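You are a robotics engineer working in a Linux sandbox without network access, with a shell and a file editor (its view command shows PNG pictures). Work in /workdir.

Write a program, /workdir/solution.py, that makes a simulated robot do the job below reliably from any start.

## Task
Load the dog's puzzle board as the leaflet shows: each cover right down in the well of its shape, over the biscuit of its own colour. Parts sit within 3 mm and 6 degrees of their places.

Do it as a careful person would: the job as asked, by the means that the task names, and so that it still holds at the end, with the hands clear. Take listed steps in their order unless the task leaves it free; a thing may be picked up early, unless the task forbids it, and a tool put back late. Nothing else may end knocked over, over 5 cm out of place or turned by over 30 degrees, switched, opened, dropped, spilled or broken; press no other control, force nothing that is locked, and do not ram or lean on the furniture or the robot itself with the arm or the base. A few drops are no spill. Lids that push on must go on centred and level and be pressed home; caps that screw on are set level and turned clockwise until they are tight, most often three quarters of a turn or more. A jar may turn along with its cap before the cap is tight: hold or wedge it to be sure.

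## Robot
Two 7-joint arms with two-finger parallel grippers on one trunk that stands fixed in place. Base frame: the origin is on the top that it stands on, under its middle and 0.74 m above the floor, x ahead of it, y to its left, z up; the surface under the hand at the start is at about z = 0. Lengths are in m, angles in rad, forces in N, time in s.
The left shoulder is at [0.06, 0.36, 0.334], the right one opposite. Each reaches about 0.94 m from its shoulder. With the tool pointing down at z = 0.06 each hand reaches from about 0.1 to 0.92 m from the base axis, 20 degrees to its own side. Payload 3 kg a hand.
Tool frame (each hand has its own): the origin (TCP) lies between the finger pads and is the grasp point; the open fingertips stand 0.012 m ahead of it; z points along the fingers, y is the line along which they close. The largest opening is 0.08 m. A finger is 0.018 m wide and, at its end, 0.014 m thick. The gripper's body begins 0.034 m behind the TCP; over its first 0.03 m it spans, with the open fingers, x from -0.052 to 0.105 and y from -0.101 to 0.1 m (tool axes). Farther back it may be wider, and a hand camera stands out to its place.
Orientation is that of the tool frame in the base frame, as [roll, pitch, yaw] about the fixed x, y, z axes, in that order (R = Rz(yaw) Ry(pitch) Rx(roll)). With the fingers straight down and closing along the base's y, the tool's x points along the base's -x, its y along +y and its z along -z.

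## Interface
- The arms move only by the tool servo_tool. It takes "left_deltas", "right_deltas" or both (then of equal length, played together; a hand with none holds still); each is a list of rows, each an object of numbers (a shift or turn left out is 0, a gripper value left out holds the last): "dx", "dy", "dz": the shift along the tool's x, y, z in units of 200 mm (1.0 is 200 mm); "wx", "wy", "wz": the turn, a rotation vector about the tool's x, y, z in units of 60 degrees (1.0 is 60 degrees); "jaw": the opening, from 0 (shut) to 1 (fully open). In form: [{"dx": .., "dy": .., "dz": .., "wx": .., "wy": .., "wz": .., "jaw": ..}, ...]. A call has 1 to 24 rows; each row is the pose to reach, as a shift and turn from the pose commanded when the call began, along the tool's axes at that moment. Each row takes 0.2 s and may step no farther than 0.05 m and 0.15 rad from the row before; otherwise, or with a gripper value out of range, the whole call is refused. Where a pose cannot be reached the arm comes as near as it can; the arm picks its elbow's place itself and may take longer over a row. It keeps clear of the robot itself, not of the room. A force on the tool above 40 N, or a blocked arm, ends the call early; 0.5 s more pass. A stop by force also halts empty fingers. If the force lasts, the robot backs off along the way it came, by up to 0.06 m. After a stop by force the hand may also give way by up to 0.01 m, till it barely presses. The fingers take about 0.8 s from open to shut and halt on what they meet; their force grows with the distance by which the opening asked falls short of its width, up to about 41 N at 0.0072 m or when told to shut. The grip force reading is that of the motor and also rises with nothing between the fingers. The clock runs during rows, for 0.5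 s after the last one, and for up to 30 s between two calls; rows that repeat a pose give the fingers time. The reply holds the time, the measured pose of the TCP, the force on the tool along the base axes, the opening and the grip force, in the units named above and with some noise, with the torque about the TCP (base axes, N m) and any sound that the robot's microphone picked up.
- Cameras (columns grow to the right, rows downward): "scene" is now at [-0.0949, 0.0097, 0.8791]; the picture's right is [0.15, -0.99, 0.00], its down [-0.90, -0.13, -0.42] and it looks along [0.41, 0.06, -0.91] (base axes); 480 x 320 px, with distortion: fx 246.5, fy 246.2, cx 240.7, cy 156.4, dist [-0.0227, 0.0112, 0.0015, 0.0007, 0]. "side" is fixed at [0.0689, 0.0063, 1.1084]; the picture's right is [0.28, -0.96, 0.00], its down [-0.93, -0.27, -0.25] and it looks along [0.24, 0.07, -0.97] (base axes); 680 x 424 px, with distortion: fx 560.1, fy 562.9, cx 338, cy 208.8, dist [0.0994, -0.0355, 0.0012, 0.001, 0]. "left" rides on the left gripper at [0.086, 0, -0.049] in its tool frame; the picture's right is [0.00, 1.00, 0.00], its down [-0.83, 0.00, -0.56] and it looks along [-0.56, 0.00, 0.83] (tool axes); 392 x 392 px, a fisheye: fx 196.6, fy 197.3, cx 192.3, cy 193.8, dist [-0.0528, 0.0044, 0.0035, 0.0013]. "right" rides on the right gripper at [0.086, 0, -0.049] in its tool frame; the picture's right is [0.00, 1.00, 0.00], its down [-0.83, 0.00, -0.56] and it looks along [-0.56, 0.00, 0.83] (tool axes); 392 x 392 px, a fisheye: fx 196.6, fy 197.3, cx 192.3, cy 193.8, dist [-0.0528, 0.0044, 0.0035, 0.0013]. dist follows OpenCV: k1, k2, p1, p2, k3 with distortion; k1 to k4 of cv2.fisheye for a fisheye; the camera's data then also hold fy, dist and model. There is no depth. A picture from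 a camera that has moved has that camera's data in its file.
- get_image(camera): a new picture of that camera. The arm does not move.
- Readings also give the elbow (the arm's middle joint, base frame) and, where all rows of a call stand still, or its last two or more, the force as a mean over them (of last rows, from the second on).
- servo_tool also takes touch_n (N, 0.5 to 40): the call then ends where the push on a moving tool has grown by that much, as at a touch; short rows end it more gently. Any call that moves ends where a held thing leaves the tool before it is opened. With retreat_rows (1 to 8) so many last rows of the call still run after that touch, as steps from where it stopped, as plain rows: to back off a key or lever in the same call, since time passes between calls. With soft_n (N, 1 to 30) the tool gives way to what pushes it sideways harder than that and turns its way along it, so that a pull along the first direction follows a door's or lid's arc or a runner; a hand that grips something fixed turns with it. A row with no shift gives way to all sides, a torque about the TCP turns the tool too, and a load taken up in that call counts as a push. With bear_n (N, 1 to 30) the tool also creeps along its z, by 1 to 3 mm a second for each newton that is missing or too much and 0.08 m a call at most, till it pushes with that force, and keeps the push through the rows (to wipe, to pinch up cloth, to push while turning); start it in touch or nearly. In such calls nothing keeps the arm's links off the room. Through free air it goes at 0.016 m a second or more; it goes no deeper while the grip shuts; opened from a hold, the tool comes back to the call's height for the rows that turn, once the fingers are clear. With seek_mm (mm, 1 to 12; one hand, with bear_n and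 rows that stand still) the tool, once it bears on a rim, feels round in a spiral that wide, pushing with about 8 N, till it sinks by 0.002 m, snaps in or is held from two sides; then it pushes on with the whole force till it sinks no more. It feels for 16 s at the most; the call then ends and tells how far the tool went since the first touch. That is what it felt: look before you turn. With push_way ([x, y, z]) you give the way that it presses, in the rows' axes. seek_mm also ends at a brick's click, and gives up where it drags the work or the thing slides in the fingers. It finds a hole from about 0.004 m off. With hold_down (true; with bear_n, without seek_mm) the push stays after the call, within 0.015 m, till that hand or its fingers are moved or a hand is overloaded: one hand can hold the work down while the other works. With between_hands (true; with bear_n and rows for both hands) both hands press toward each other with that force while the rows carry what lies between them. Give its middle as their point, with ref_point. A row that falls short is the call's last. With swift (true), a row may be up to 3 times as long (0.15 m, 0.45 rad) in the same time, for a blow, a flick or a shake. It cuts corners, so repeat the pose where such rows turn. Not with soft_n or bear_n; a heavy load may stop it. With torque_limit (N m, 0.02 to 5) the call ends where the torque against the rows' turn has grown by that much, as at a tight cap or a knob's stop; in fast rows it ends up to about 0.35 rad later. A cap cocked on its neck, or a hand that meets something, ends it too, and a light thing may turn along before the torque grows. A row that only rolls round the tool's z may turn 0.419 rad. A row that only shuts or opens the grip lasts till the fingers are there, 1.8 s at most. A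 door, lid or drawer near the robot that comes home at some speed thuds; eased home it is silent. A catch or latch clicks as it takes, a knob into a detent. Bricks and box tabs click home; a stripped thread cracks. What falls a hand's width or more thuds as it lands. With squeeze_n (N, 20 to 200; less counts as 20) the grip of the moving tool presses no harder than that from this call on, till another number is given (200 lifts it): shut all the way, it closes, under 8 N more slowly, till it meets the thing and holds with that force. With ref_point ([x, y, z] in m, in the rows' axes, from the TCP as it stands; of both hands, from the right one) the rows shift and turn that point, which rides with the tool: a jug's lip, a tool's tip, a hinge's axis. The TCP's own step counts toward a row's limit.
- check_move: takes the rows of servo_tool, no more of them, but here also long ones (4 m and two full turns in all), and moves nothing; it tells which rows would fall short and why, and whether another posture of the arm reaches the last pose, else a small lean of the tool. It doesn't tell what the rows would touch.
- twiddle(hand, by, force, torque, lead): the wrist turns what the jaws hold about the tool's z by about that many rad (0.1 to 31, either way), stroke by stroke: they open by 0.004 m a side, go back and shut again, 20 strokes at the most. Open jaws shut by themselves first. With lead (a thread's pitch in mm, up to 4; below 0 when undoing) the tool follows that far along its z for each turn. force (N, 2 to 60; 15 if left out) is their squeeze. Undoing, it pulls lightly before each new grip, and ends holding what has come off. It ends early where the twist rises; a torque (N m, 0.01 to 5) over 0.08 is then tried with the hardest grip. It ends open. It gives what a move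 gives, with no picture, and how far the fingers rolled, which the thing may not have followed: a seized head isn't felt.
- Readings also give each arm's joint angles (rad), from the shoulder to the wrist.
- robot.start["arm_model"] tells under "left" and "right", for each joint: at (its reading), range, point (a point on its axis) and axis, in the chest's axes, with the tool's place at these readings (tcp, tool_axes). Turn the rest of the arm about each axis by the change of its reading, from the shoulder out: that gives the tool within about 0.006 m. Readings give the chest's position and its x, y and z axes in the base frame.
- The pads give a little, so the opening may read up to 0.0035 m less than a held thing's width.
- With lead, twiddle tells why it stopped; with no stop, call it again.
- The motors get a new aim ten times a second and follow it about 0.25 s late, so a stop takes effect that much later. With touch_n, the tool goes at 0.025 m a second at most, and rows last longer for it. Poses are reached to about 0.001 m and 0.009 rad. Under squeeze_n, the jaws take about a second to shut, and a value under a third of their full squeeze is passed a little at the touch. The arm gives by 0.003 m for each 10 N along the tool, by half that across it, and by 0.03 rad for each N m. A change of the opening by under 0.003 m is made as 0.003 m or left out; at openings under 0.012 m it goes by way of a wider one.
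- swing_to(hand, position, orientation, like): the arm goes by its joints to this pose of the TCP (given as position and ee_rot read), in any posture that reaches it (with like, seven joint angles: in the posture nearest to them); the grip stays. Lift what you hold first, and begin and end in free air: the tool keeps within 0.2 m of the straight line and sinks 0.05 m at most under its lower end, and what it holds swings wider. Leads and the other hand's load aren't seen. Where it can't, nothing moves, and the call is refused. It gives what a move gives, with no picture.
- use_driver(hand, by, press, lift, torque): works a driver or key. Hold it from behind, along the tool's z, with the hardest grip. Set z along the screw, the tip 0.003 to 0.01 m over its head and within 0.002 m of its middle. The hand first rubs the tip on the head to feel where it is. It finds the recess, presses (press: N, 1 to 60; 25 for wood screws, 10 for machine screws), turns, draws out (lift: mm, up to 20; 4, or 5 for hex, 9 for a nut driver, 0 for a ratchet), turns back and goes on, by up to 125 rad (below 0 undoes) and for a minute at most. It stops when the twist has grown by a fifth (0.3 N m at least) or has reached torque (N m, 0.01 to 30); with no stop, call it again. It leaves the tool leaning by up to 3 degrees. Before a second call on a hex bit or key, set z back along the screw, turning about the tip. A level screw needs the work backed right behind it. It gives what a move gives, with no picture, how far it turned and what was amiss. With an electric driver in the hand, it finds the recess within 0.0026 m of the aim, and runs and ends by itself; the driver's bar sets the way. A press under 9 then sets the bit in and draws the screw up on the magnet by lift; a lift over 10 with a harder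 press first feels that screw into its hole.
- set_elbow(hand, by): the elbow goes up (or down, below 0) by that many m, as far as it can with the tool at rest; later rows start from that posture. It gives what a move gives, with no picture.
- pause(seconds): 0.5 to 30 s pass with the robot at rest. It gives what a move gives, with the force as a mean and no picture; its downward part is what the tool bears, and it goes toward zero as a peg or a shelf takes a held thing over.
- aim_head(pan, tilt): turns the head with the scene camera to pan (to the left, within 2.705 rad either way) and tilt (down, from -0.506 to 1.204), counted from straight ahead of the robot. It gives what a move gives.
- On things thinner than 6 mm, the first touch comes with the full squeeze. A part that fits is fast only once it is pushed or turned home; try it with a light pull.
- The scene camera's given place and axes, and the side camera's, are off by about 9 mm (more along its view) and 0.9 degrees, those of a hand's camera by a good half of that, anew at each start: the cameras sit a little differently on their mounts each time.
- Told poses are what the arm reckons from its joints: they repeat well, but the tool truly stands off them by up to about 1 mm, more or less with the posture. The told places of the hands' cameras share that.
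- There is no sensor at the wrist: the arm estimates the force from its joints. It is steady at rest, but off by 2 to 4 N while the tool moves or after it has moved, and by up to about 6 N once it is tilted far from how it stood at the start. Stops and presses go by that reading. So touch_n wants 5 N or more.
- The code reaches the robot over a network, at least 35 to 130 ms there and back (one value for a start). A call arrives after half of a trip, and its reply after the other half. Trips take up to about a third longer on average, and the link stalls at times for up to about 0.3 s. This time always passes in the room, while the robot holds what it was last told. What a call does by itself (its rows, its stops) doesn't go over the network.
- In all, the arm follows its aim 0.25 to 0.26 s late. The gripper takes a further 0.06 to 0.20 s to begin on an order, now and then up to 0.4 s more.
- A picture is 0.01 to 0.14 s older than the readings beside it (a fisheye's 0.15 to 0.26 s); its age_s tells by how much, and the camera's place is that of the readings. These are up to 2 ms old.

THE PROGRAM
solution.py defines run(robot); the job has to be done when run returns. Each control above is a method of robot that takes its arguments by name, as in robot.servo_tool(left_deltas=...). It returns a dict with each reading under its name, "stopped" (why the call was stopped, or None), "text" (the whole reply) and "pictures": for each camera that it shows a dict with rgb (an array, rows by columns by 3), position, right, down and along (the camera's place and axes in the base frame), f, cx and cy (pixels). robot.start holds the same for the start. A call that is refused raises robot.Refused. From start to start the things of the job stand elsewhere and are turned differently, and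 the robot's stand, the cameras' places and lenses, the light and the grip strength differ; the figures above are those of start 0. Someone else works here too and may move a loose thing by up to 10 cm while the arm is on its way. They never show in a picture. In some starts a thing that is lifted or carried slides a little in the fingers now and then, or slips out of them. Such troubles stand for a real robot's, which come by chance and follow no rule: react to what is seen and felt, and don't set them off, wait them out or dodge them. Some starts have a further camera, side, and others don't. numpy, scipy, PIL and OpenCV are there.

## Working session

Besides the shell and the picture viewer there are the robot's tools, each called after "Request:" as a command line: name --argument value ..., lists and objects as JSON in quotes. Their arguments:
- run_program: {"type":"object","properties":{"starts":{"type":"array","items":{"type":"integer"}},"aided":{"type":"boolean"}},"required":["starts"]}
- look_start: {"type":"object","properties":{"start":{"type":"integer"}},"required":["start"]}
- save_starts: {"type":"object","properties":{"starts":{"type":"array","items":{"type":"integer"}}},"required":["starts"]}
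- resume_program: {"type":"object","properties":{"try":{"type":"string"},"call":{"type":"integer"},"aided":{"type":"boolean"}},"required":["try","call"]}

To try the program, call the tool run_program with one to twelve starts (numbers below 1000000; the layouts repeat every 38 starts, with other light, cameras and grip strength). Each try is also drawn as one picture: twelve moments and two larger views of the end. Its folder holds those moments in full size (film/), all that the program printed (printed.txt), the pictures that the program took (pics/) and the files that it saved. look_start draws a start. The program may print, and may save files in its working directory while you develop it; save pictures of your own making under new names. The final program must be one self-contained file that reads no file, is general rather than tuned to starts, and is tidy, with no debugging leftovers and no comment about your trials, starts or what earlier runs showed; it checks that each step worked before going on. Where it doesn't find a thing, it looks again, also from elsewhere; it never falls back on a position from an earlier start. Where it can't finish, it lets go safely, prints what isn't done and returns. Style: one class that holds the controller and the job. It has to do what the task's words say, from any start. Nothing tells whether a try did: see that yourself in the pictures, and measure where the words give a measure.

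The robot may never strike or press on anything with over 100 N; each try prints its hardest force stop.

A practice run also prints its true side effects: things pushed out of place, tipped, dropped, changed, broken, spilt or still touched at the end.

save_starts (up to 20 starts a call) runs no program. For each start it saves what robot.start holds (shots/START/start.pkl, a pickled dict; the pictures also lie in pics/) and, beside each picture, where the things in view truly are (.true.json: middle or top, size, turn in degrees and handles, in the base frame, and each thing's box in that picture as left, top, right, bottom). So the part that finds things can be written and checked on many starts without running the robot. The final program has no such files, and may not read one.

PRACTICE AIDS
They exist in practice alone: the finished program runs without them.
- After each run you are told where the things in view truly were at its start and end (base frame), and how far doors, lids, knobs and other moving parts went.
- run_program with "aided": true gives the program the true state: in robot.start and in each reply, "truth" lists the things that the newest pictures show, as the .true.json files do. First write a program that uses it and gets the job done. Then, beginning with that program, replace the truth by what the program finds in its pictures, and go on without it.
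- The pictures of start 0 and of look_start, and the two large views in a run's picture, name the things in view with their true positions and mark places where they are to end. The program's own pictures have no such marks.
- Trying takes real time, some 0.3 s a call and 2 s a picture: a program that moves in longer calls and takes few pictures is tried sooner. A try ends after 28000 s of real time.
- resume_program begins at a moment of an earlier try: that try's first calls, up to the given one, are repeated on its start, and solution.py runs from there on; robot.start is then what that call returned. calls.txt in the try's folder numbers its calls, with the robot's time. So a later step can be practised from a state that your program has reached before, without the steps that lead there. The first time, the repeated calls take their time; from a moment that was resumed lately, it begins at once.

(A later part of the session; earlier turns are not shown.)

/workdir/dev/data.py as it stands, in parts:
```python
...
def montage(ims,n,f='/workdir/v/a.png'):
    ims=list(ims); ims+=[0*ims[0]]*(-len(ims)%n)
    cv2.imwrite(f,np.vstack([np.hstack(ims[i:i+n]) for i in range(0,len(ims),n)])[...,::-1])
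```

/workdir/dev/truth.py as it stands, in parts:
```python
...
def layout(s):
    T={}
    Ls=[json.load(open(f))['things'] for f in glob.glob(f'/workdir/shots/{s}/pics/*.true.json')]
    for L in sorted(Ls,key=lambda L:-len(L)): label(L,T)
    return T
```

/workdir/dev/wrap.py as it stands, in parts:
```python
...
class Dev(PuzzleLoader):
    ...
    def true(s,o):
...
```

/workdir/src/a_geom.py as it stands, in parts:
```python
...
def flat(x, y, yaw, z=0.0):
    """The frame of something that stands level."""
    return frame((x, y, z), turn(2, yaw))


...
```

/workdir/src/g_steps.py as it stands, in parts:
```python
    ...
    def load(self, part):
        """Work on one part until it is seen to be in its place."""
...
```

```bash
cd /workdir; cat src/e_job.py src/f_look.py src/g_steps.py
```

```text
# ---------------------------------------------------------------- the job

# What the robot keeps its hands away from: the foot of each arm, and the mast that bears the head.
BODY = [block(frame(), 0.03, 0, 0.104, 0.25, 0.03, y) for y in (0.36, -0.36)] + [
    block(frame(), 0, 0, 0.055, 0.06), block(frame(), 0.09, 0.026, 0, 0.108, -0.018),
    block(frame(), 0.055, 0, 0.04, 1.0, -0.06)]
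PARKED_LINKS = {hand: arm_shape(hand, PARKED)[1] for hand in HANDS}
CAMERA = frame((0.086, 0, -0.049), turn(1, -0.593))
FULL_OPENING = 0.08
HOVER = 0.05
JAW_PLAY = 0.02
EASY = 3.0
SQUEEZE = 20


class PuzzleLoader:
    """Finds the board and its parts, and loads the parts one by one."""

    def __init__(self, robot):
        self.robot = robot
        self.state = robot.start
        self.limits = np.array(robot.start["arm_model"]["right"]["range"]) + (0.03, -0.03)
        self.aim = {hand: self.tool(hand) for hand in HANDS}
        self.mounts = {camera: np.zeros(6) for camera in HANDS + ("scene",)}
        self.parts = [new_part(colour, kind) for kind in ("biscuit", "cover") for colour in WELLS]
        self.board = None
        self.room = []
        self.held = None
        self.lift = UP * HOVER
        self.chance = np.random.default_rng(0)

    # ------------------------------------------------------------ readings and plain moves

    def tool(self, hand):
        return frame(self.state[hand + "_position"], Rotation.from_euler("xyz", self.state[hand + "_ee_rot"]).as_matrix())

    def angles(self, hand):
        return np.array(self.state[hand + "_joint angles"])

    def opening(self, hand):
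        return self.state[hand + "_opening"]

    def rows(self, hand, pose, step):
        """Rows for a straight move from the commanded pose."""
        change = np.linalg.inv(self.aim[hand]) @ pose
        shift, spin = change[:3, 3], Rotation.from_matrix(change[:3, :3]).as_rotvec()
        count = int(np.clip(np.ceil(max(np.linalg.norm(shift) / step, np.linalg.norm(spin) / 0.12)), 1, 24))
        whole = np.r_[shift / 0.2, spin / (np.pi / 3)]
        return [dict(zip(("dx", "dy", "dz", "wx", "wy", "wz"), (whole * row / count).tolist()))
                for row in range(1, count + 1)]

    def move(self, hand, pose, step=0.02, **options):
        """Go straight to a pose; tell whether the move ran to its end."""
        self.state = self.robot.servo_tool(**{hand + "_deltas": self.rows(hand, pose, step)}, **options)
        self.aim[hand] = self.tool(hand) if self.state["stopped"] else pose
        self.check_hold()
        return not self.state["stopped"]

    def can_move(self, hand, pose):
        return "fall short" not in self.robot.check_move(**{hand + "_deltas": self.rows(hand, pose, 0.02)})["text"]

    def swing(self, hand, angles):
        pose = arm_shape(hand, angles)[0]
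        self.state = self.robot.swing_to(hand=hand, position=pose[:3, 3].tolist(), like=angles.tolist(),
                                         orientation=Rotation.from_matrix(pose[:3, :3]).as_euler("xyz").tolist())
        self.aim[hand] = self.tool(hand) if self.state["stopped"] else pose
        self.check_hold()
        if self.state["stopped"]:
            raise RuntimeError(f"the {hand} arm was stopped: {self.state['stopped']}")

    def set_jaws(self, hand, opening, **options):
        self.state = self.robot.servo_tool(**{hand + "_deltas": [{"jaw": min(1.0, opening / FULL_OPENING)}]}, **options)

    def check_hold(self):
        held = self.held
        if held and self.opening(held.hand) < 0.008:
            self.held, held.part.pose = None, None
            raise RuntimeError(f"the {held.part.name} slipped out of the fingers")

    # ------------------------------------------------------------ planning

    def obstacles(self, *without):
        seen = [part for part in self.parts if part.pose is not None and not any(part is one for one in without)]
        return self.room + [block(self.board, *BOARD_HALF, 0, BOARD_TOP)] + [b for part in seen for b in part_blocks(part)]

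    def hand_room(self, tools, balls, blocks):
        """What is left between the hand, at these poses, and everything that stands still."""
        middles, radii = apply(tools, balls[:, :3]), balls[:, 3]
        padded = radii + np.where(radii > 0.015, 0.005, 0.002)
        return np.minimum.reduce([gap(middles, padded, blocks), gap(middles, radii, BODY), (middles[..., 2] - radii).min(-1)])

    def arm_room(self, hand, angles, balls, blocks):
        """What is left between the whole arm, in these postures, and the room and the robot itself."""
        tools, links = arm_shape(hand, angles)
        other = HANDS[hand == "left"]
        lower = np.concatenate([links[..., LOWER, :], apply(tools, balls[:len(GRIPPER_BALLS), :3])], -2)
        lower_radii = np.r_[LINK_RADII[LOWER], balls[:len(GRIPPER_BALLS), 3]]
        free = links[..., UPPER.stop:, :], LINK_RADII[UPPER.stop:]
        return np.minimum.reduce([
            self.hand_room(tools, balls, blocks), gap(*free, blocks) - 0.015, gap(*free, BODY),
            (free[0][..., 2] - free[1]).min(-1) - 0.015,
            ball_gap(lower, lower_radii, links[..., UPPER, :], LINK_RADII[UPPER]) - 0.045,
            ball_gap(*free, PARKED_LINKS[other], LINK_RADII) - 0.045])

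    def posture(self, hand, pose, balls, blocks, near=None, budget=np.inf):
        """The best clear posture for a pose, and its cost; None if there is none."""
        options = postures(hand, pose, self.limits)
        cost = strain(options, self.limits)
        if near is not None:
            cost = cost + 3 * ((options - near) ** 2).sum(1)
        order = np.argsort(cost)[:np.count_nonzero(cost < budget)]
        for batch in (order[:1], order[1:250:6]):
            clear = batch[self.arm_room(hand, options[batch], balls, blocks) > 0] if len(batch) else batch
            if len(clear):
                return SimpleNamespace(angles=options[clear[0]], cost=cost[clear[0]])
        return None

    def approach(self, hand, pose, balls, blocks, budget):
        """A posture from which the hand can go straight down, or else along its fingers, to a pose; or None."""
        low = self.posture(hand, pose, balls, blocks, budget=budget)
        for extra, lift in enumerate((UP * HOVER, pose[:3, 2] * HOVER / pose[2, 2])):
            if low and (not extra or self.hand_room(frame(np.outer((0.3, 0.6), lift)) @ pose, balls, blocks).min() > 0):
                high = self.posture(hand, frame(lift) @ pose, balls, blocks, near=low.angles, budget=budget - extra)
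                if high:
                    return SimpleNamespace(angles=high.angles, lift=lift, cost=max(low.cost, high.cost) + extra)
        return None

    def seats(self, part):
        """The poses in which a part sits rightly on the board."""
        count = 6 if part.sides == ROUND else part.sides
        return np.array([self.board @ part.seat @ flat(0, 0, 2 * np.pi * k / count) for k in range(count)])

    def plan(self, part, source, targets, blocks, final, budget, tolls=0.0):
        """The cheapest hand, grip and target with which to take a part from source to one of the targets."""
        best, gripper = None, GRIPPER_BALLS / 1000
        ways = 1.5 * np.linalg.norm((targets - source)[:, :2, 3], axis=1) + tolls
        targets, ways = targets[np.argsort(ways)], np.sort(ways)
        for grip in grips(part.cover):
            if grip.cost + ways[0] > budget or (final and not grip.fits):
                break
            balls = hand_balls(grip.width + JAW_PLAY)
            if self.hand_room(source @ grip.pose, balls, blocks) < 0:
                continue
            free = self.hand_room(targets @ grip.pose, gripper, blocks) > 0
            for hand in HANDS:
                if not free.any() or (hand, grip.number) in part.bad_grips:
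                    continue
                start = self.approach(hand, source @ grip.pose, balls, blocks, budget - grip.cost - ways[0])
                for target, way in zip(targets[free], ways[free]) if start else ():
                    cost = grip.cost + start.cost + way
                    end = cost < budget and self.approach(hand, target @ grip.pose, gripper, blocks, budget - cost)
                    if end and (cost := cost + end.cost + 0.15 * np.linalg.norm(start.angles - end.angles)) < budget:
                        budget = cost - 0.3
                        best = SimpleNamespace(cost=cost, part=part, hand=hand, grip=grip, start=start, end=end,
                                               target=target, final=final)
        return best

    def plan_detour(self, part, blocks, budget, away_from=()):
        """A plan that sets a part down on a free spot: away from something, or else handy for its well."""
        spots = np.array(list(product(np.arange(0.15, 0.6, 0.02), np.arange(-0.54, 0.55, 0.02), [0.0])))
        spots = spots[gap(spots[:, None], 0.11, BODY + list(away_from)) > 0]
        room = gap(spots[:, None], np.linalg.norm(part.foot[0]), blocks)
        ways = np.linalg.norm(spots - part.pose[:3, 3], axis=1)
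        tried, targets, tolls = [], [], []
        for index in np.argsort(ways - 4 * np.minimum(room, 0.06)):
            spot = spots[index]
            if room[index] < 0.018 or any(np.linalg.norm(spot - old) < 0.055 for old in tried):
                continue
            tried.append(spot)
            for yaw in heading(part.pose) + np.radians([0, 45, 90, 135]):
                pose, toll = flat(*spot[:2], yaw), 0.0
                if not away_from:
                    onward = self.plan(part, pose, self.seats(part), blocks, True, 6.0)
                    toll = onward.cost if onward else 8 + 8 * np.linalg.norm(spot - self.board[:3, 3]) + 9 * (ways[index] < 0.05)
                targets += [pose, pose @ flat(0, 0, np.pi)]
                tolls += [toll, toll]
            if np.count_nonzero(np.array(tolls) < EASY) >= 48:
                break
        return self.plan(part, part.pose, np.array(targets), blocks, False, budget, np.array(tolls)) if targets else None

    def plan_load(self, part, blocks):
        """Straight into the well where that is easy, else by way of a better grip."""
        direct = self.plan(part, part.pose, self.seats(part), blocks, True, 8.0)
        if direct and direct.cost < EASY + 1:
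            return direct
        return self.plan_detour(part, blocks, direct.cost if direct else 25.0) or direct

    def next_plan(self, part):
        """What to do next to get a part into its well: move it, or first move a part that hems it in."""
        plan = self.plan_load(part, self.obstacles(part))
        if plan and plan.cost < 9:
            return plan
        loose = [other for other in self.parts if other is not part and other.pose is not None
                 and not self.in_place(other) and np.linalg.norm((other.pose - part.pose)[:2, 3]) < 0.2]
        ideal = self.plan_load(part, self.obstacles(part, *loose))
        if ideal and (not plan or ideal.cost < plan.cost - 2):
            balls = hand_balls(ideal.grip.width + JAW_PLAY)
            for other in loose:
                if self.hand_room(part.pose @ ideal.grip.pose, balls, part_blocks(other)) < 0:
                    clearing = self.plan_detour(other, self.obstacles(other), 8.0, [block(part.pose, 0, 0, 0.07, 1)])
                    if clearing:
                        return clearing
        if not plan:
            raise RuntimeError(f"no grip reaches the {part.name}")
        return plan

    def in_place(self, part):
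        if part.pose is None:
            return False
        off = np.linalg.inv(self.board @ part.seat) @ part.pose
        return np.linalg.norm(off[:3, 3]) < 0.0028 and tilt(off) < 0.09 and abs(wrap(heading(off), 2 * np.pi / part.sides)) < 0.095

    def route(self, hand, goal, balls, blocks):
        """Postures that lead to the goal by clear swings."""
        start = self.angles(hand)
        stops = [start, goal, PARKED]
        for angles, rise in product((start, (start + goal) / 2, goal), (0.02, 0.045, 0.09, 0.16)):
            higher = self.posture(hand, raised(arm_shape(hand, angles)[0], rise), balls, blocks, near=angles)
            stops += [higher.angles] if higher else []
        stops = np.array(stops)
        margin = np.minimum(self.arm_room(hand, stops[:2], balls, blocks).min() - 0.002, 0.008)
        length = np.linalg.norm(stops[:, None] - stops, axis=-1)
        length += 0.1 * (length > 0)
        height = arm_shape(hand, stops)[0][:, 2, 3]

        def reach(here, there):
            """The farthest clear posture on the straight way."""
            way = np.linspace(here, there, 2 + int(np.linalg.norm(there - here) / 0.04))
            blocked = np.flatnonzero(self.arm_room(hand, way, balls, blocks) <= margin)
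            return way[max(blocked[0] - 3, 0)] if len(blocked) else there

        @cache
        def clear(a, b):
            return a == b or np.array_equal(reach(stops[a], stops[b]), stops[b])

        def cost(pair):
            a, b = pair
            return length[0, a] + length[a, b] + length[b, 1] + 5 * max(height[a], height[b], *height[:2])

        for a, b in sorted(product(range(len(stops)), repeat=2), key=cost):
            if clear(0, a) and clear(b, 1) and clear(a, b):
                return stops[[index for index in dict.fromkeys((0, a, b, 1)) if index > 1] + [1]]
        spreads = self.chance.choice([0.2, 0.5, 1.0], (700, 1))
        aims = stops[self.chance.integers(3, size=len(spreads))] + self.chance.normal(0, spreads, (len(spreads), 7))
        found = winding_route(start, goal, np.clip(aims, *self.limits.T), reach)
        if not found:
            raise RuntimeError(f"the {hand} arm has no clear way")
        return found

    # ------------------------------------------------------------ planned moves

    def travel(self, hand, goal):
        """Swing to a posture, clear of everything, with the other arm out of the way."""
        if goal is not PARKED:
            self.park(HANDS[hand == "left"])
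        balls, part = hand_balls(self.opening(hand)), self.held and self.held.part
        if part:
            foot = apply(self.held.pose, along_edges(part.foot, 0.012)[0])
            balls = np.vstack([balls, np.c_[foot, np.full(len(foot), 0.002)]])
        here = self.angles(hand)
        for stop in self.route(hand, goal, balls, self.obstacles(part)):
            count = int(np.ceil((abs(stop - here) * (1, 1, 1, 1, 1, 1, 0.3)).max()))
            for angles in np.linspace(here, stop, count + 1)[1:]:
                self.swing(hand, angles)
            here = stop

    def park(self, hand):
        if np.linalg.norm(self.tool(hand) - arm_shape(hand, PARKED)[0]) > 0.05:
            self.travel(hand, PARKED)

    def point_camera(self, hand, point, height, yaws):
        """Bring a hand's camera to look at a point from above, at the first of these yaws that can be had."""
        balls, blocks = hand_balls(self.opening(hand)), self.obstacles()
        for rise, lean, yaw in product((0, 0.06), (0, 0.4), yaws):
            rotation = turn(2, yaw) @ turn(1, lean) @ DOWN
            pose = frame(point + UP * rise - rotation[:, 2] * height, rotation)
            found = self.hand_room(pose, balls, blocks) > 0.015 and self.posture(hand, pose, balls, blocks, budget=1.5)
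            if found:
                self.travel(hand, found.angles)
                return True
        return False

    # ------------------------------------------------------------ looking

    def photo(self, camera):
        self.state = self.robot.pause(seconds=0.5)
        return self.robot.get_image(camera=camera)

    def clear_view(self):
        """Lift both arms out of the head camera's way."""
        for hand in HANDS:
            self.move(hand, raised(self.aim[hand], 0.06), step=0.03)
            self.swing(hand, PARKED)

    def calibrate(self, hand):
        middle = self.board[:3, 3] + UP * BOARD_TOP
        facing = 0.0
        for height, yaw in ((0.17, 0.0), (0.1, 0.9), (0.1, -0.9)):
            if self.point_camera(hand, middle, height, facing + yaw + np.array([0, 0.3, -0.3, np.pi, 1.6, -1.6])):
                self.photo(hand)

    # ------------------------------------------------------------ taking and putting

    def rise(self, hand):
        """Go back up, out from among the things."""
        self.move(hand, frame(self.lift) @ self.aim[hand])

    def descend(self, hand, pose, force):
        """Go down to a pose until something is felt, and felt again if that is early; give the height that is left."""
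        left = np.inf
        for _ in range(4):
            self.move(hand, pose, step=0.005, touch_n=force)
            before, left = left, self.tool(hand)[2, 3] - pose[2, 3]
            if left < 0.0042 or before - left < 0.001:
                break
        return left

    def take(self, plan):
        """Look at the part from close by, grip it and lift it. False if it lies otherwise than planned."""
        part, hand, grip = plan.part, plan.hand, plan.grip
        self.set_jaws(hand, grip.width + JAW_PLAY)
        try:
            self.travel(hand, plan.start.angles)
        except (RuntimeError, self.robot.Refused):
            part.bad_grips.add((hand, grip.number))
            raise
        planned, self.lift = part.pose, plan.start.lift
        self.inspect(hand, part)
        if part.pose is None:
            raise RuntimeError(f"the {part.name} is no longer where it was")
        part.pose = nearest_turn(part, part.pose, planned)
        change = np.linalg.inv(planned) @ part.pose
        pose = part.pose @ grip.pose if not part.cover else frame((part.pose - planned)[:3, 3]) @ planned @ grip.pose
        if (np.linalg.norm(change[:3, 3]) > 0.008 or abs(heading(change)) > 0.2 or tilt(change) > 0.2
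                or self.hand_room(pose, hand_balls(self.opening(hand)), self.obstacles(part)) < -0.0015):
            return False
        self.move(hand, frame(0.7 * self.lift) @ pose)
        if not self.can_move(hand, pose):
            part.bad_grips.add((hand, grip.number))
            raise RuntimeError(f"the {hand} arm can't get down to the {part.name}")
        if self.descend(hand, pose, 10) > 0.003:
            raise RuntimeError(f"the {hand} hand met something above the {part.name}")
        self.set_jaws(hand, 0, squeeze_n=SQUEEZE)
        if abs(self.opening(hand) + 0.001 - grip.width) > 0.004:
            self.set_jaws(hand, min(grip.width + JAW_PLAY, self.opening(hand) + 0.02))
            raise RuntimeError(f"the fingers didn't close on the {part.name}")
        inside = np.linalg.inv(self.tool(hand)) @ part.pose
        inside[1, 3] = 0
        if not part.cover:
            inside = inside @ flat(0, 0, wrap(np.arctan2(-inside[1, 0], inside[1, 1]), np.pi / 2))
        self.held = SimpleNamespace(hand=hand, part=part, pose=inside, origin=part.pose, start=plan.start)
        self.rise(hand)
        return True

    def release(self, play):
        held, self.held = self.held, None
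        held.part.pose = self.tool(held.hand) @ held.pose
        self.set_jaws(held.hand, self.opening(held.hand) + play)
        self.rise(held.hand)

    def set_down(self, target):
        """Stand the held part on the bench, below where it hangs."""
        hand = self.held.hand
        height = (self.aim[hand] @ self.held.pose)[2, 3] - target[2, 3]
        self.descend(hand, frame(-self.lift * (height + 0.002) / HOVER) @ self.aim[hand], 6)
        self.release(JAW_PLAY)

    def insert(self):
        """Line the held part up with its well, and lower it until it sits on the floor."""
        hand, part = self.held.hand, self.held.part
        for attempt in range(4):
            self.sight(hand)
            seat = nearest_turn(part, self.board @ part.seat, self.tool(hand) @ self.held.pose)
            pose = seat @ np.linalg.inv(self.held.pose)
            if np.linalg.norm((pose - self.tool(hand))[:2, 3]) > 0.02:
                raise RuntimeError("the board has been moved")
            self.move(hand, raised(pose, 0.024))
            left = self.descend(hand, raised(pose, -0.003), 6) - 0.003
            if left > 0.004 and attempt > 0:
                self.move(hand, self.aim[hand], bear_n=6, seek_mm=3)
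                left = self.tool(hand)[2, 3] - pose[2, 3]
            if left < 0.004:
                self.release(JAW_PLAY if part.cover else 0.005)
                return
            self.move(hand, raised(pose, HOVER - 0.01))
        raise RuntimeError(f"the {part.name} doesn't go into its well")

    def put(self, plan):
        self.travel(plan.hand, plan.end.angles)
        self.lift = plan.end.lift
        if plan.final:
            self.insert()
        else:
            self.set_down(plan.target)
        self.inspect(plan.hand, plan.part)

    def let_go(self):
        """Put back what is still held, and lift both hands clear."""
        if self.held:
            try:
                self.travel(self.held.hand, self.held.start.angles)
            except (RuntimeError, self.robot.Refused) as trouble:
                print(trouble)
        if self.held:
            self.set_down(self.held.origin)
        for hand in HANDS:
            if self.tool(hand)[2, 3] < 0.065:
                self.rise(hand)

    # ------------------------------------------------------------ the whole job

    def load(self, part):
        """Work on one part until it is seen to be in its place."""
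        for _ in range(14):
            try:
                self.let_go()
                if part.pose is None:
                    self.search([part])
                if self.in_place(part):
                    return
                plan = self.next_plan(part)
                if self.take(plan):
                    self.put(plan)
            except (RuntimeError, self.robot.Refused) as trouble:
                print(trouble)

    def work(self):
        self.survey()
        for part in self.parts:
            self.load(part)
        self.let_go()
        for hand in HANDS:
            self.park(hand)
        left = [part.name for part in self.parts if not self.in_place(part)]
        print("Not in place: " + ", ".join(left) if left else "The board is loaded.")


def run(robot):
    PuzzleLoader(robot).work()
```

```bash
cd /workdir; for f in dev/wrap.py dev/wrap_truth.py dev/wrap_run.py dev/data.py dev/v1.py dev/v2.py dev/v4.py dev/v7.py dev/truth.py; do echo "#### $f"; cat $f; done; ls runs shots | head -100
```

```text
#### dev/wrap.py


# ======================= DEV WRAPPER =======================
import pickle, time, traceback
COV={'round cover':'green','square cover':'red','six-sided cover':'black','three-sided cover':'yellow','five-sided cover':'white'}
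class Spy:
    def __init__(s,robot):
        s._r=robot; s.start=robot.start; s.Refused=robot.Refused; s.log=[]; s.last=robot.start; s.job=None; s.n=0
    def __getattr__(s,name):
        f=getattr(s._r,name)
        def call(**kw):
            s.n+=1
            try: o=f(**kw)
            except s.Refused as e:
                print(f'   [{s.n}] REFUSED',name,e,{k:np.round(v,2).tolist() for k,v in kw.items() if k in('position','like')}); raise
            if name=='get_image':
                import inspect as I
                j=s.job; h=j.held
                s.log.append(dict(n=s.n,cam=kw['camera'],tag=[x.function for x in I.stack(0)[1:5]],state={k:v for k,v in s.last.items() if k not in('pictures','truth','arm_model')},truth=o.get('truth'),
                    pic={k:v for k,v in o['pictures'][kw['camera']].items() if k!='rgb'},held=h and (h.part.name,h.pose.copy()),focus=getattr(j,'focus',None),board=j.board,parts={p.name:p.pose for p in j.parts},mounts={k:v.copy() for k,v in j.mounts.items()}))
            elif name!='check_move':
                s.last=o
                if o.get('stopped') and 'changed by as much' not in o['stopped']: print(f'   [{s.n}] STOP',name,o['stopped'])
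                if name=='swing_to':
                    e=abs(np.array(o[kw['hand']+'_joint angles'])-kw['like']).max()
                    if e>.35: print(f'   [{s.n}] posture off',np.round(kw['like'],2),o[kw['hand']+'_joint angles'])
                if 'seek_mm' in kw: print(f'   [{s.n}] SEEK',o['stopped'],o['text'][-200:].replace('\n',' ') if not o['stopped'] else '')
                if 'heard' in o['text'] or 'sound' in o['text']: print(f'   [{s.n}] SOUND',[l for l in o['text'].split('\n') if 'heard' in l or 'sound' in l])
            elif 'fall short' in o['text']: print(f'   [{s.n}]',o['text'][:160])
            return o
        return call
def true_poses(things,old):
    """name -> (pose, tilt)"""
    T={}; bones=[t for t in things if t['name']=='bone biscuit']
    for i,t in enumerate(things):
        n=t['name']; c=np.array(t['centre'],float); a=np.radians(t['yaw'])
        if n=='bone biscuit':
            if len(bones)==5: col=['green','red','black','yellow','white'][[id(b) for b in bones].index(id(t))]
            else:
                order=['green','red','black','yellow','white']
                lo=max([order.index(COV[u['name']])+1 for u in things[:i] if u['name'] in COV]+[0]+[order.index(k.split()[0])+1 for k in T if k.endswith('biscuit')]); hi=min([order.index(COV[u['name']]) for u in things[i:] if u['name'] in COV]+[4])
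                cand=order[lo:hi+1] or order
                col=min(cand,key=lambda k:np.linalg.norm(old[k+' biscuit'][:2,3]-c[:2]) if old.get(k+' biscuit') is not None else .15)
            name=col+' biscuit'
        elif n in COV:
            c[:2]-={'yellow':0.0125,'white':0.0032}.get(COV[n],0)*np.array([-np.sin(a),np.cos(a)]); name=COV[n]+' cover'
        else: name=n
        T[name]=flat(c[0],c[1],a,t['foot_top_z'][0]); T[name+'/tilt']=t['tilt']
    return T
class Dev(PuzzleLoader):
    known={}
    def true(s,o):
        T=true_poses(o.get('truth') or [],s.known)
        for k,v in T.items():
            if '/' in k: continue
            if k in s.known and not(s.held and s.held.part.name==k) and k not in s.handled and (d:=np.linalg.norm((s.known[k]-v)[:2,3]))>.004:
                print(f'   [{s.robot.n}] TRUTH moved {k} {1000*d:.0f} mm from',s.known[k][:3,3].round(3),'to',v[:3,3].round(3),'turn',round(np.degrees(wrap(heading(v)-heading(s.known[k])))),'tilt',T[k+'/tilt'])
            if not(s.held and s.held.part.name==k): s.handled.discard(k)
            s.known[k]=v
        return T
    handled=set()
    def take(s,plan):
        g=plan.grip.pose; s.focus=plan.part.name
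        print(f"[{s.robot.n}] t={s.state['t']:.0f} {plan.part.name} {plan.hand} final={plan.final} cost {plan.cost:.1f} lean {np.degrees(np.arcsin(g[2,0])):.0f} w{plan.grip.width*1000:.0f} sh{1000*np.hypot(*g[:2,3]):.0f}")
        try: return super().take(plan)
        finally:
            if s.held or plan.part.pose is None: s.handled.add(plan.part.name)
    def descend(s,hand,pose,force):
        left=super().descend(hand,pose,force)
        if s.held or left>.002: print(f'   [{s.robot.n}] down: left {1000*left:.1f}',s.state[hand+'_contact_force'],'opening',s.opening(hand))
        return left
#### dev/wrap_truth.py
    def adopt(s,T):
        for p in s.parts:
            if p.name in T and not(s.held and s.held.part is p): p.pose=T[p.name]
        s.board=T.get('puzzle board',s.board)
    def survey(s):
        T=s.true(s.robot.start); s.clear_view(); T.update(s.true(s.photo('scene'))); s.adopt(T)
        toys=T.get('dog toys carton'); leads=T.get('dog leads carton',flat(0.005,-.89,0)@toys)
        s.room=room_blocks(T['leaflet']@flat(0,-.0965,0),toys,leads)
        for h in HANDS: s.calibrate(h)
    def search(s,parts):
        for h in HANDS: s.park(h)
        for c in ('scene','left','right'): s.adopt(s.true(s.photo(c)))
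    def inspect(s,hand,part):
        T=s.true(s.photo(hand)); part.pose=None; s.adopt(T)
        if part.pose is not None and T[part.name+'/tilt']>3: print('   TILT',part.name,T[part.name+'/tilt'],part.pose[:3,3])
    def sight(s,hand):
        T=s.true(s.photo(hand)); s.adopt(T); n=s.held.part.name
        if n in T:
            new=np.linalg.inv(s.tool(hand))@T[n]; d=np.linalg.inv(s.held.pose)@new
            print('   in hand: shift',(1000*(new-s.held.pose)[:3,3]).round(1),'turn',round(np.degrees(wrap(heading(d),2*np.pi/s.held.part.sides)),1),'tilt',T[n+'/tilt'])
            if np.linalg.norm(d[:3,3])>.0018 or abs(heading(d))>.03: s.held.pose=new
#### dev/wrap_run.py
def run(robot):
    import contextlib, io
    spy=Spy(robot); t0=time.process_time(); out=io.StringIO()
    try:
        with contextlib.redirect_stdout(out):
            job=Dev(spy); spy.job=job
            try: job.work()
            except Exception: traceback.print_exc(file=out)
    finally:
        pickle.dump(spy.log,open('log.pkl','wb')); open('dev.txt','w').write(out.getvalue())
        print('\n'.join([l[:150] for l in out.getvalue().split('\n') if l and l[0] not in ' ['][-8:]))
        print('cpu',round(time.process_time()-t0),'calls',spy.n,'pics',len(spy.log))
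#### dev/data.py
exec(open('/workdir/dev/ld.py').read())
exec(open('/workdir/dev/wrap.py').read().split('class Dev')[0])
import json,os
def run_log(d):
    d=d if os.path.isdir(d) else glob.glob(f'/workdir/runs/*_start{d}')[-1]
    L=pickle.load(open(d+'/log.pkl','rb')); F=[f for f in sorted(glob.glob(d+'/pics/*.png')) if not os.path.basename(f).startswith('000')]
    assert len(F)==len(L),(len(F),len(L))
    for e,f in zip(L,F): e['file']=f; e['pic']['rgb']=cv2.imread(f)[...,::-1].copy()
    return L
def montage(ims,n,f='/workdir/v/a.png'):
    ims=list(ims); ims+=[0*ims[0]]*(-len(ims)%n)
    cv2.imwrite(f,np.vstack([np.hstack(ims[i:i+n]) for i in range(0,len(ims),n)])[...,::-1])
#### dev/v1.py
exec(open('/workdir/dev/data.py').read())
import time
from truth import layout
def base_balls():
    return np.array([(x,s*.36,z,r) for s in(1,-1) for x,z,r in((.06,.02,.078),(.06,.09,.066),(0,0,.1),(-.04,0,.1))])
def make(e,mounts=None):
    v=new_view(e['cam'],e['pic']); v.pose=v.told@(mounts[e['cam']] if mounts else np.eye(4)); st=e['state']
    boxes=[box(frame(),(-.11,-.03,0),(.075,.03,.11)),box(frame(),(-.3,-.035,0),(0,.035,.25)),box(frame(),(-.057,-.057,0),(.057,.057,.06))]; balls=[]
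    for y in(.36,-.36): boxes+=[box(frame((0,y,0)),(-.1,-.066,0),(.126,.066,.16)),box(frame((0,y,0)),(-.11,-.105,0),(.09,.105,.09))]
    for h in HANDS:
        tool=frame(st[h+'_position'],Rotation.from_euler('xyz',st[h+'_ee_rot']).as_matrix()); o=st[h+'_opening']/2
        balls.append(np.c_[arm_shape(h,np.array(st[h+'_joint angles']))[1],LINK_RADII+.008])
        if h==e['cam']:
            v.tool=tool
            boxes.append(box(tool,(-.06,-.11,-.1),(.033,.11,-.033)))
            for t in(tool,tool@flat(0,0,np.pi)): boxes+=[box(t,(-.01,o-.001,-.014),(.01,o+.016,.013)),box(t,(-.013,o-.001,-.04),(.013,o+.031,-.008))]
        else: b=hand_balls(2*o); balls.append(np.c_[apply(tool,b[:,:3]),b[:,3]+.005])
    v.depth=v.cluttered=depth_of(v,boxes,np.vstack(balls)); return v

def vec(M): return np.r_[M[:3,3]*1000,Rotation.from_matrix(M[:3,:3]).as_rotvec()*1000].round(1)
def calib(L,verbose=True):
    m={c:np.eye(4) for c in MOUNT_SPREAD}; t0=time.time()
    T=true_poses(L[1]['truth'],{})['puzzle board']; err=lambda b:np.r_[1000*(b-T)[:2,3],np.degrees(wrap(heading(b)-heading(T)))].round(1)
    F=[];o=[]
    for i,e in enumerate(L):
        if i and e['tag'][1]!='calibrate': break
        v=make(e,m)
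        if i<2: b=find_board(v)
        f=fit_board(v,v.depth,b,12 if i else 3,True); F.append(f); o.append(round(f.share,2))
        b,m=fit_mounts(F,b)
    res=[np.median(abs(misses(f.view,f.marks,b,f.view.told@m[f.view.camera]))).round(2) for f in F]
    if verbose: print(np.array(o),np.array(res),'final',err(b),f'{time.time()-t0:.1f}s',*[vec(v) for k,v in m.items()])
    return b,m,F
RUNS=('46','62','65','66','72','69','runs/012_start0','runs/012_start27')
if __name__=='__main__':
    for s in RUNS: calib(run_log(s))
#### dev/v2.py
exec(open('/workdir/dev/v1.py').read().rsplit("\nif __name__",1)[0])
def load_run(s):
    L=run_log(s); f=os.path.dirname(L[0]['file'])+'/../cal.pkl'
    if not os.path.exists(f): pickle.dump(calib(L,False)[:2],open(f,'wb'))
    b,m=pickle.load(open(f,'rb')); known={}
    for e in L:
        T=true_poses(e['truth'] or [],known); known.update({k:v for k,v in T.items()}); e['T']=T; e['known']=dict(known); e['m']=m; e['b']=b
    return L
def crop(v,P,half,k,lines=(),gamma=.7):
    u=np.round(project(v,P[None])[0]).astype(int); M=np.array([[k,0,k*(half-u[0])+(k-1)/2],[0,k,k*(half-u[1])+(k-1)/2]],float)
    im=cv2.warpAffine(v.rgb,M,(2*half*k,2*half*k),flags=cv2.INTER_CUBIC); im=(255*np.clip(im/255,0,1)**gamma).astype(np.uint8)
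    for pts,col in lines:
        for q in pts@M[:,:2].T+M[:,2]: cv2.circle(im,tuple(np.round(q*8).astype(int)),6,col,-1,cv2.LINE_AA,3)
    return im
if __name__=='__main__':
    ims=[]
    L=load_run('72')
    for e in L:
        if e['tag'][1:3]==['inspect','take'] and e['focus'] in e['T']:
            v=make(e,e['m']); P=e['T'][e['focus']]; c='cover' in e['focus']
            ims.append(cv2.resize(crop(v,P[:3,3]+UP*(.025 if c else .007),64 if c else 40,4),(384,384),interpolation=cv2.INTER_AREA if c else cv2.INTER_CUBIC))
    montage(ims[-12:],4)
#### dev/v4.py
exec(open('/workdir/dev/v2.py').read().rsplit("\nif __name__",1)[0])
P={p.name:p for p in [new_part(c,k) for c in WELLS for k in('biscuit','cover')]}
def room_boxes(K):
    toys=K.get('dog toys carton'); leads=K.get('dog leads carton',flat(.005,-.89,0)@toys); leaf=K['leaflet']@flat(0,-.0965,0)
    return [box(t,(-.17,-.105,0),(.17,.105,.095)) for t in(toys,leads)]+[box(leaf@frame(rotation=turn(0,-np.arctan(LEAFLET_LEAN))),(-.215,-.005,-.1),(.215,.15,.305))],toys
out=[]
for s in RUNS+tuple(sys.argv[1:]):
    L=load_run(s); K={}
    for e in L[::-1]: K.update(e['T'])
    for i,e in enumerate(L):
        v=make(e,e['m']); bx,toys=room_boxes(K); d=np.minimum(v.depth,depth_of(v,bx,np.zeros((0,4))))
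        G=on_level(v.pose[:3,3],v.rays@v.pose[:3,:3].T,0); ok=(d>8)&(G[...,0]>-.05)&(G[...,0]<toys[0,3]+.1)&(G[...,1]<toys[1,3]+.2)&(G[...,1]>toys[1,3]-1.08)&(np.linalg.norm(G-v.pose[:3,3],axis=-1)<(1.3 if e['cam']=='scene' else .8))
        lab=np.zeros(ok.shape,np.uint8); near=np.zeros(ok.shape,np.uint8)
        poses={n:e['known'][n] for n in P if n in e['known']}
        if e['held']: poses[e['held'][0]]=v.tool@e['held'][1] if e['cam']!='scene' else None
        for n in sorted(poses,key=lambda n:-np.linalg.norm(poses[n][:3,3]-v.pose[:3,3])):
            if poses[n] is None: continue
            M=np.zeros(ok.shape,np.uint8); T=poses[n]; p=P[n]; held=e['held'] and e['held'][0]==n
            if not p.cover and poses.get(p.colour+' cover',T*0)[2,3]>.01 and not(e['held'] and e['held'][0]==p.colour+' cover'): continue
            if ((T[:3,3]-v.pose[:3,3])@v.pose[:3,2])<0: continue
            for S in p.solids:
                W=apply(T,S)
                if p.cover and T[2,3]>.01 and not held: W[:,2]=np.maximum(W[:,2],.026)
                cv2.fillConvexPoly(M,cv2.convexHull(np.round(project(v,W)*16).astype(np.int32)),1,8,4)
            near|=cv2.dilate(M,np.ones((7,7),np.uint8)); lab[M>0]=0
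            k=3 if M.sum()<300 else 5; E=cv2.erode(M,np.ones((k,k),np.uint8))>0
            if not p.cover and .004<T[2,3]<.012 and not held:
                q=apply(np.linalg.inv(e['b']),on_level(v.pose[:3,3],v.rays[E]@v.pose[:3,:3].T,BOARD_TOP)); E[E]=~on_board_top(q)
            if n in e['T'] or held: lab[E]=1+list(WELLS).index(p.colour)+5*p.cover
        lab[near==0]=11; lab[~ok]=0
        out.append((s,i,e['cam'],v.rgb.astype(np.uint8),ok,lab))
pickle.dump(out,open('dev/labels.pkl','wb')); print(len(out))
#### dev/v7.py
exec(open('/workdir/dev/v2.py').read().rsplit("\nif __name__",1)[0])
np.set_printoptions(precision=2,suppress=True,linewidth=170)
def room_test(v,board,K):
    G=on_level(v.pose[:3,3],v.rays@v.pose[:3,:3].T,0); wood=(v.depth>8)&(abs(G[...,0]-.2)<.2)&(abs(G[...,1])<.5)
    C=colour_maps(v,wood); depth=v.depth.copy(); o=[]; im=v.rgb.astype(np.uint8).copy()
    for t,dy,n in zip(new_room(),(0,.45,-.45),('leaflet','dog toys carton','dog leads carton')):
        p=cv2.morphologyEx((C[t.colour]>.5).astype(np.float32),cv2.MORPH_CLOSE,np.ones((7,7))); ev=(2*p-1)*(depth>8)
        m=match(v,t,flat(board[0,3]+.22,board[1,3]+dy,-np.pi/2),np.radians([0,-5,5,-10,10]),ev.astype(np.float32))
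        f=fit_thing(v,t,board,depth,m.pose,(.01,.01,0,0,0,.05),(4,3,2,2)); paint(depth,outlines(v,t,f.pose),.5)
        T=K.get(n); T=T@flat(0,-.0965,0) if n=='leaflet' and T is not None else T
        er=lambda b:np.r_[1000*(b-T)[:2,3],np.degrees(wrap(heading(b)-heading(T)))].round().astype(int) if T is not None else None
        o+=[round(float(m.overlap),2),er(m.pose),er(f.pose),round(float(f.share),2),'|']
        for q in project(v,apply(f.pose,f.marks.points)): cv2.circle(im,tuple(q.astype(int)),0,(0,255,255))
    print(*o); return im,C
if __name__=='__main__':
    ims=[]
    for s in RUNS:
        L=load_run(s); K={}
        for e in L[::-1]: K.update(e['T'])
        t0=time.time(); im,C=room_test(make(L[0],L[0]['m']),L[0]['b'],K); 
        col=dict(black=(0,0,0),red=(255,0,0),green=(0,170,0),white=(255,255,255),yellow=(255,230,0)); cm=128+sum(C[k][...,None]*(np.array(col[k])-128.) for k in col)
        ims+=[im,cm.astype(np.uint8)]
    montage(ims[:6:2]+ims[1:6:2],3)
#### dev/truth.py
import json,glob,numpy as np
COV={'round cover':'green','square cover':'red','six-sided cover':'black','three-sided cover':'yellow','five-sided cover':'white'}
ORDER=['green','red','black','yellow','white']
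def label(things,T=None):
    """truth list -> dict with axis-centred positions"""
    T={} if T is None else T
    bones=[t for t in things if t['name']=='bone biscuit']
    for i,t in enumerate(things):
        n=t['name']; c=np.array(t['centre'],float); a=np.radians(t['yaw'])
        if n=='bone biscuit':
            if len(bones)==5: col=ORDER[[id(b) for b in bones].index(id(t))]
            elif i+1<len(things) and things[i+1]['name'] in COV and (i==0 or things[i-1]['name']!='bone biscuit'): col=COV[things[i+1]['name']]
            else: continue
            T.setdefault((col,'biscuit'),np.r_[c[:2],t['foot_top_z'][0],a])
        elif n in COV:
            col=COV[n]
            off={'yellow':0.0125,'white':0.0032}.get(col,0)
            c[:2]-=off*np.array([-np.sin(a),np.cos(a)])
            T[(col,'cover')]=np.r_[c[:2],t['foot_top_z'][0],a]
        else: T[{'puzzle board':'board','leaflet':'leaflet','dog toys carton':'toys','dog leads carton':'leads'}[n]]=np.r_[c[:2],0,a]
    return T
def layout(s):
    T={}
    Ls=[json.load(open(f))['things'] for f in glob.glob(f'/workdir/shots/{s}/pics/*.true.json')]
    for L in sorted(Ls,key=lambda L:-len(L)): label(L,T)
    return T
runs:
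002_start1
004_start0
005_start0
006_start0
007_start21
008_start21
009_start21
010_start21
011_start21
012_start0
012_start27
013_start37
014_start37
015_start21
016_start46
016_start62
016_start65
016_start66
016_start69
016_start72

shots:
0
1
10
11
12
13
14
15
16
17
18
19
2
20
21
22
23
24
25
26
27
28
29
3
30
31
32
33
34
35
36
37
4
5
6
7
8
9
```

View /workdir/v/a.png

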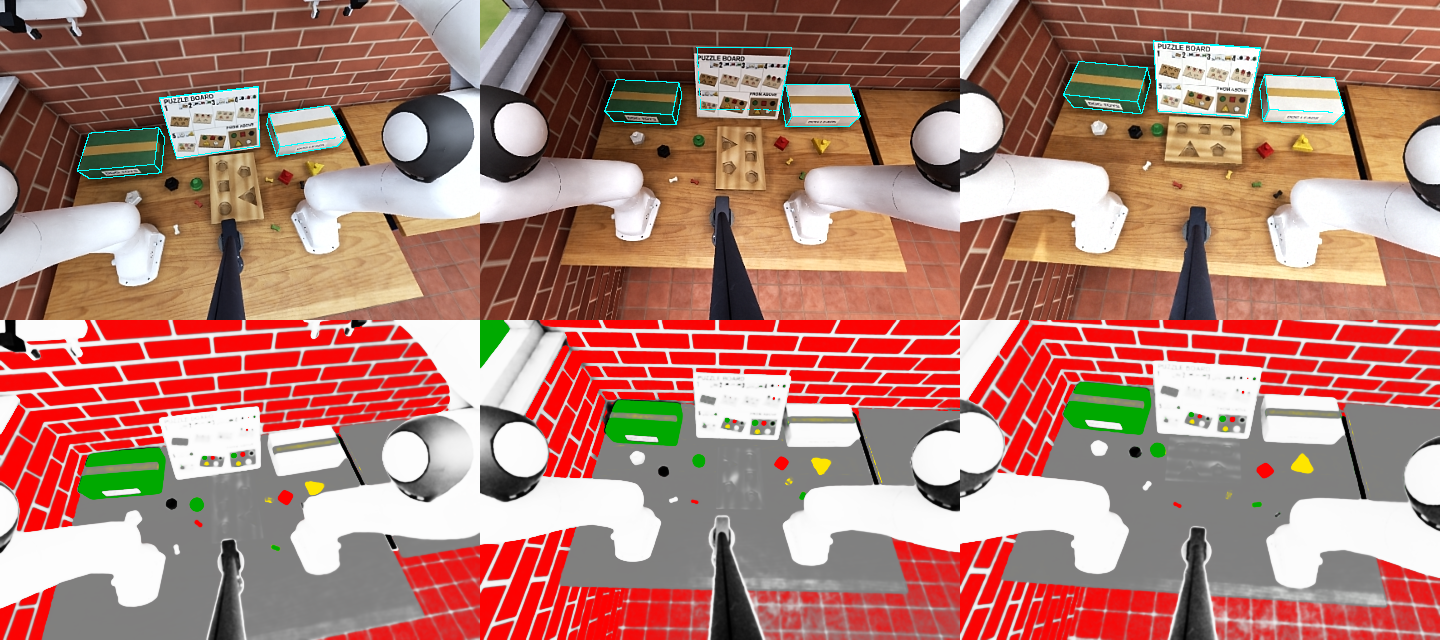

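```bash
cd /workdir; cat dev/ld.py; cat > dev/v8.py <<'E'
exec(open('/workdir/dev/v2.py').read().rsplit("\nif __name__",1)[0])
np.set_printoptions(precision=3,suppress=True,linewidth=170)
ims=[cv2.resize(cv2.imread(f'shots/{s}/pics/000_scene.png')[...,::-1],(240,160),interpolation=cv2.INTER_AREA) for s in range(36)]
montage(ims,6)
R=[]
for s in range(38):
    T=layout(s)
    if all(k in T for k in('leaflet','toys','leads','board')):
        l=flat(*T['leaflet'][[0,1,3]])@flat(0,-.0965,0)
        R.append(np.r_[l[:2,3]-T['board'][:2],np.degrees(T['leaflet'][3]),l[:2,3]-T['toys'][:2],np.degrees(T['toys'][3]),l[:2,3]-T['leads'][:2],np.degrees(T['leads'][3]),l[:2,3]])
R=np.array(R); print(len(R)); print(R.min(0));print(R.max(0));print(R.mean(0));print(R.std(0))
import json
print([t for t in json.load(open('shots/0/pics/000_scene.true.json'))['things'] if t['name']=='leaflet'])
E
OMP_NUM_THREADS=1 python dev/v8.py
```

```text
import glob,sys,pickle
sys.path.insert(0,'/workdir/dev')
exec(''.join(open(f).read() for f in sorted(glob.glob('/workdir/src/*.py'))))
np.set_printoptions(precision=3,suppress=True,linewidth=160)
36
[  0.133  -0.052 -95.     -0.103  -0.494 -93.     -0.108   0.396 -88.      0.423  -0.15 ]
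[  0.237   0.061 -83.     -0.04   -0.398 -93.     -0.045   0.492 -88.      0.61    0.084]
[  0.181   0.002 -89.528  -0.067  -0.449 -93.     -0.072   0.441 -88.      0.553  -0.022]
[0.031 0.03  3.21  0.019 0.025 0.    0.019 0.025 0.    0.041 0.057]
[{'name': 'leaflet', 'centre': [0.628, 0.079, 0.133], 'size': [0.42, 0.193, 0.265], 'yaw': -83.0, 'tilt': 0, 'foot_top_z': [0.0, 0.265], 'box': [190, 35, 303, 112]}]
```

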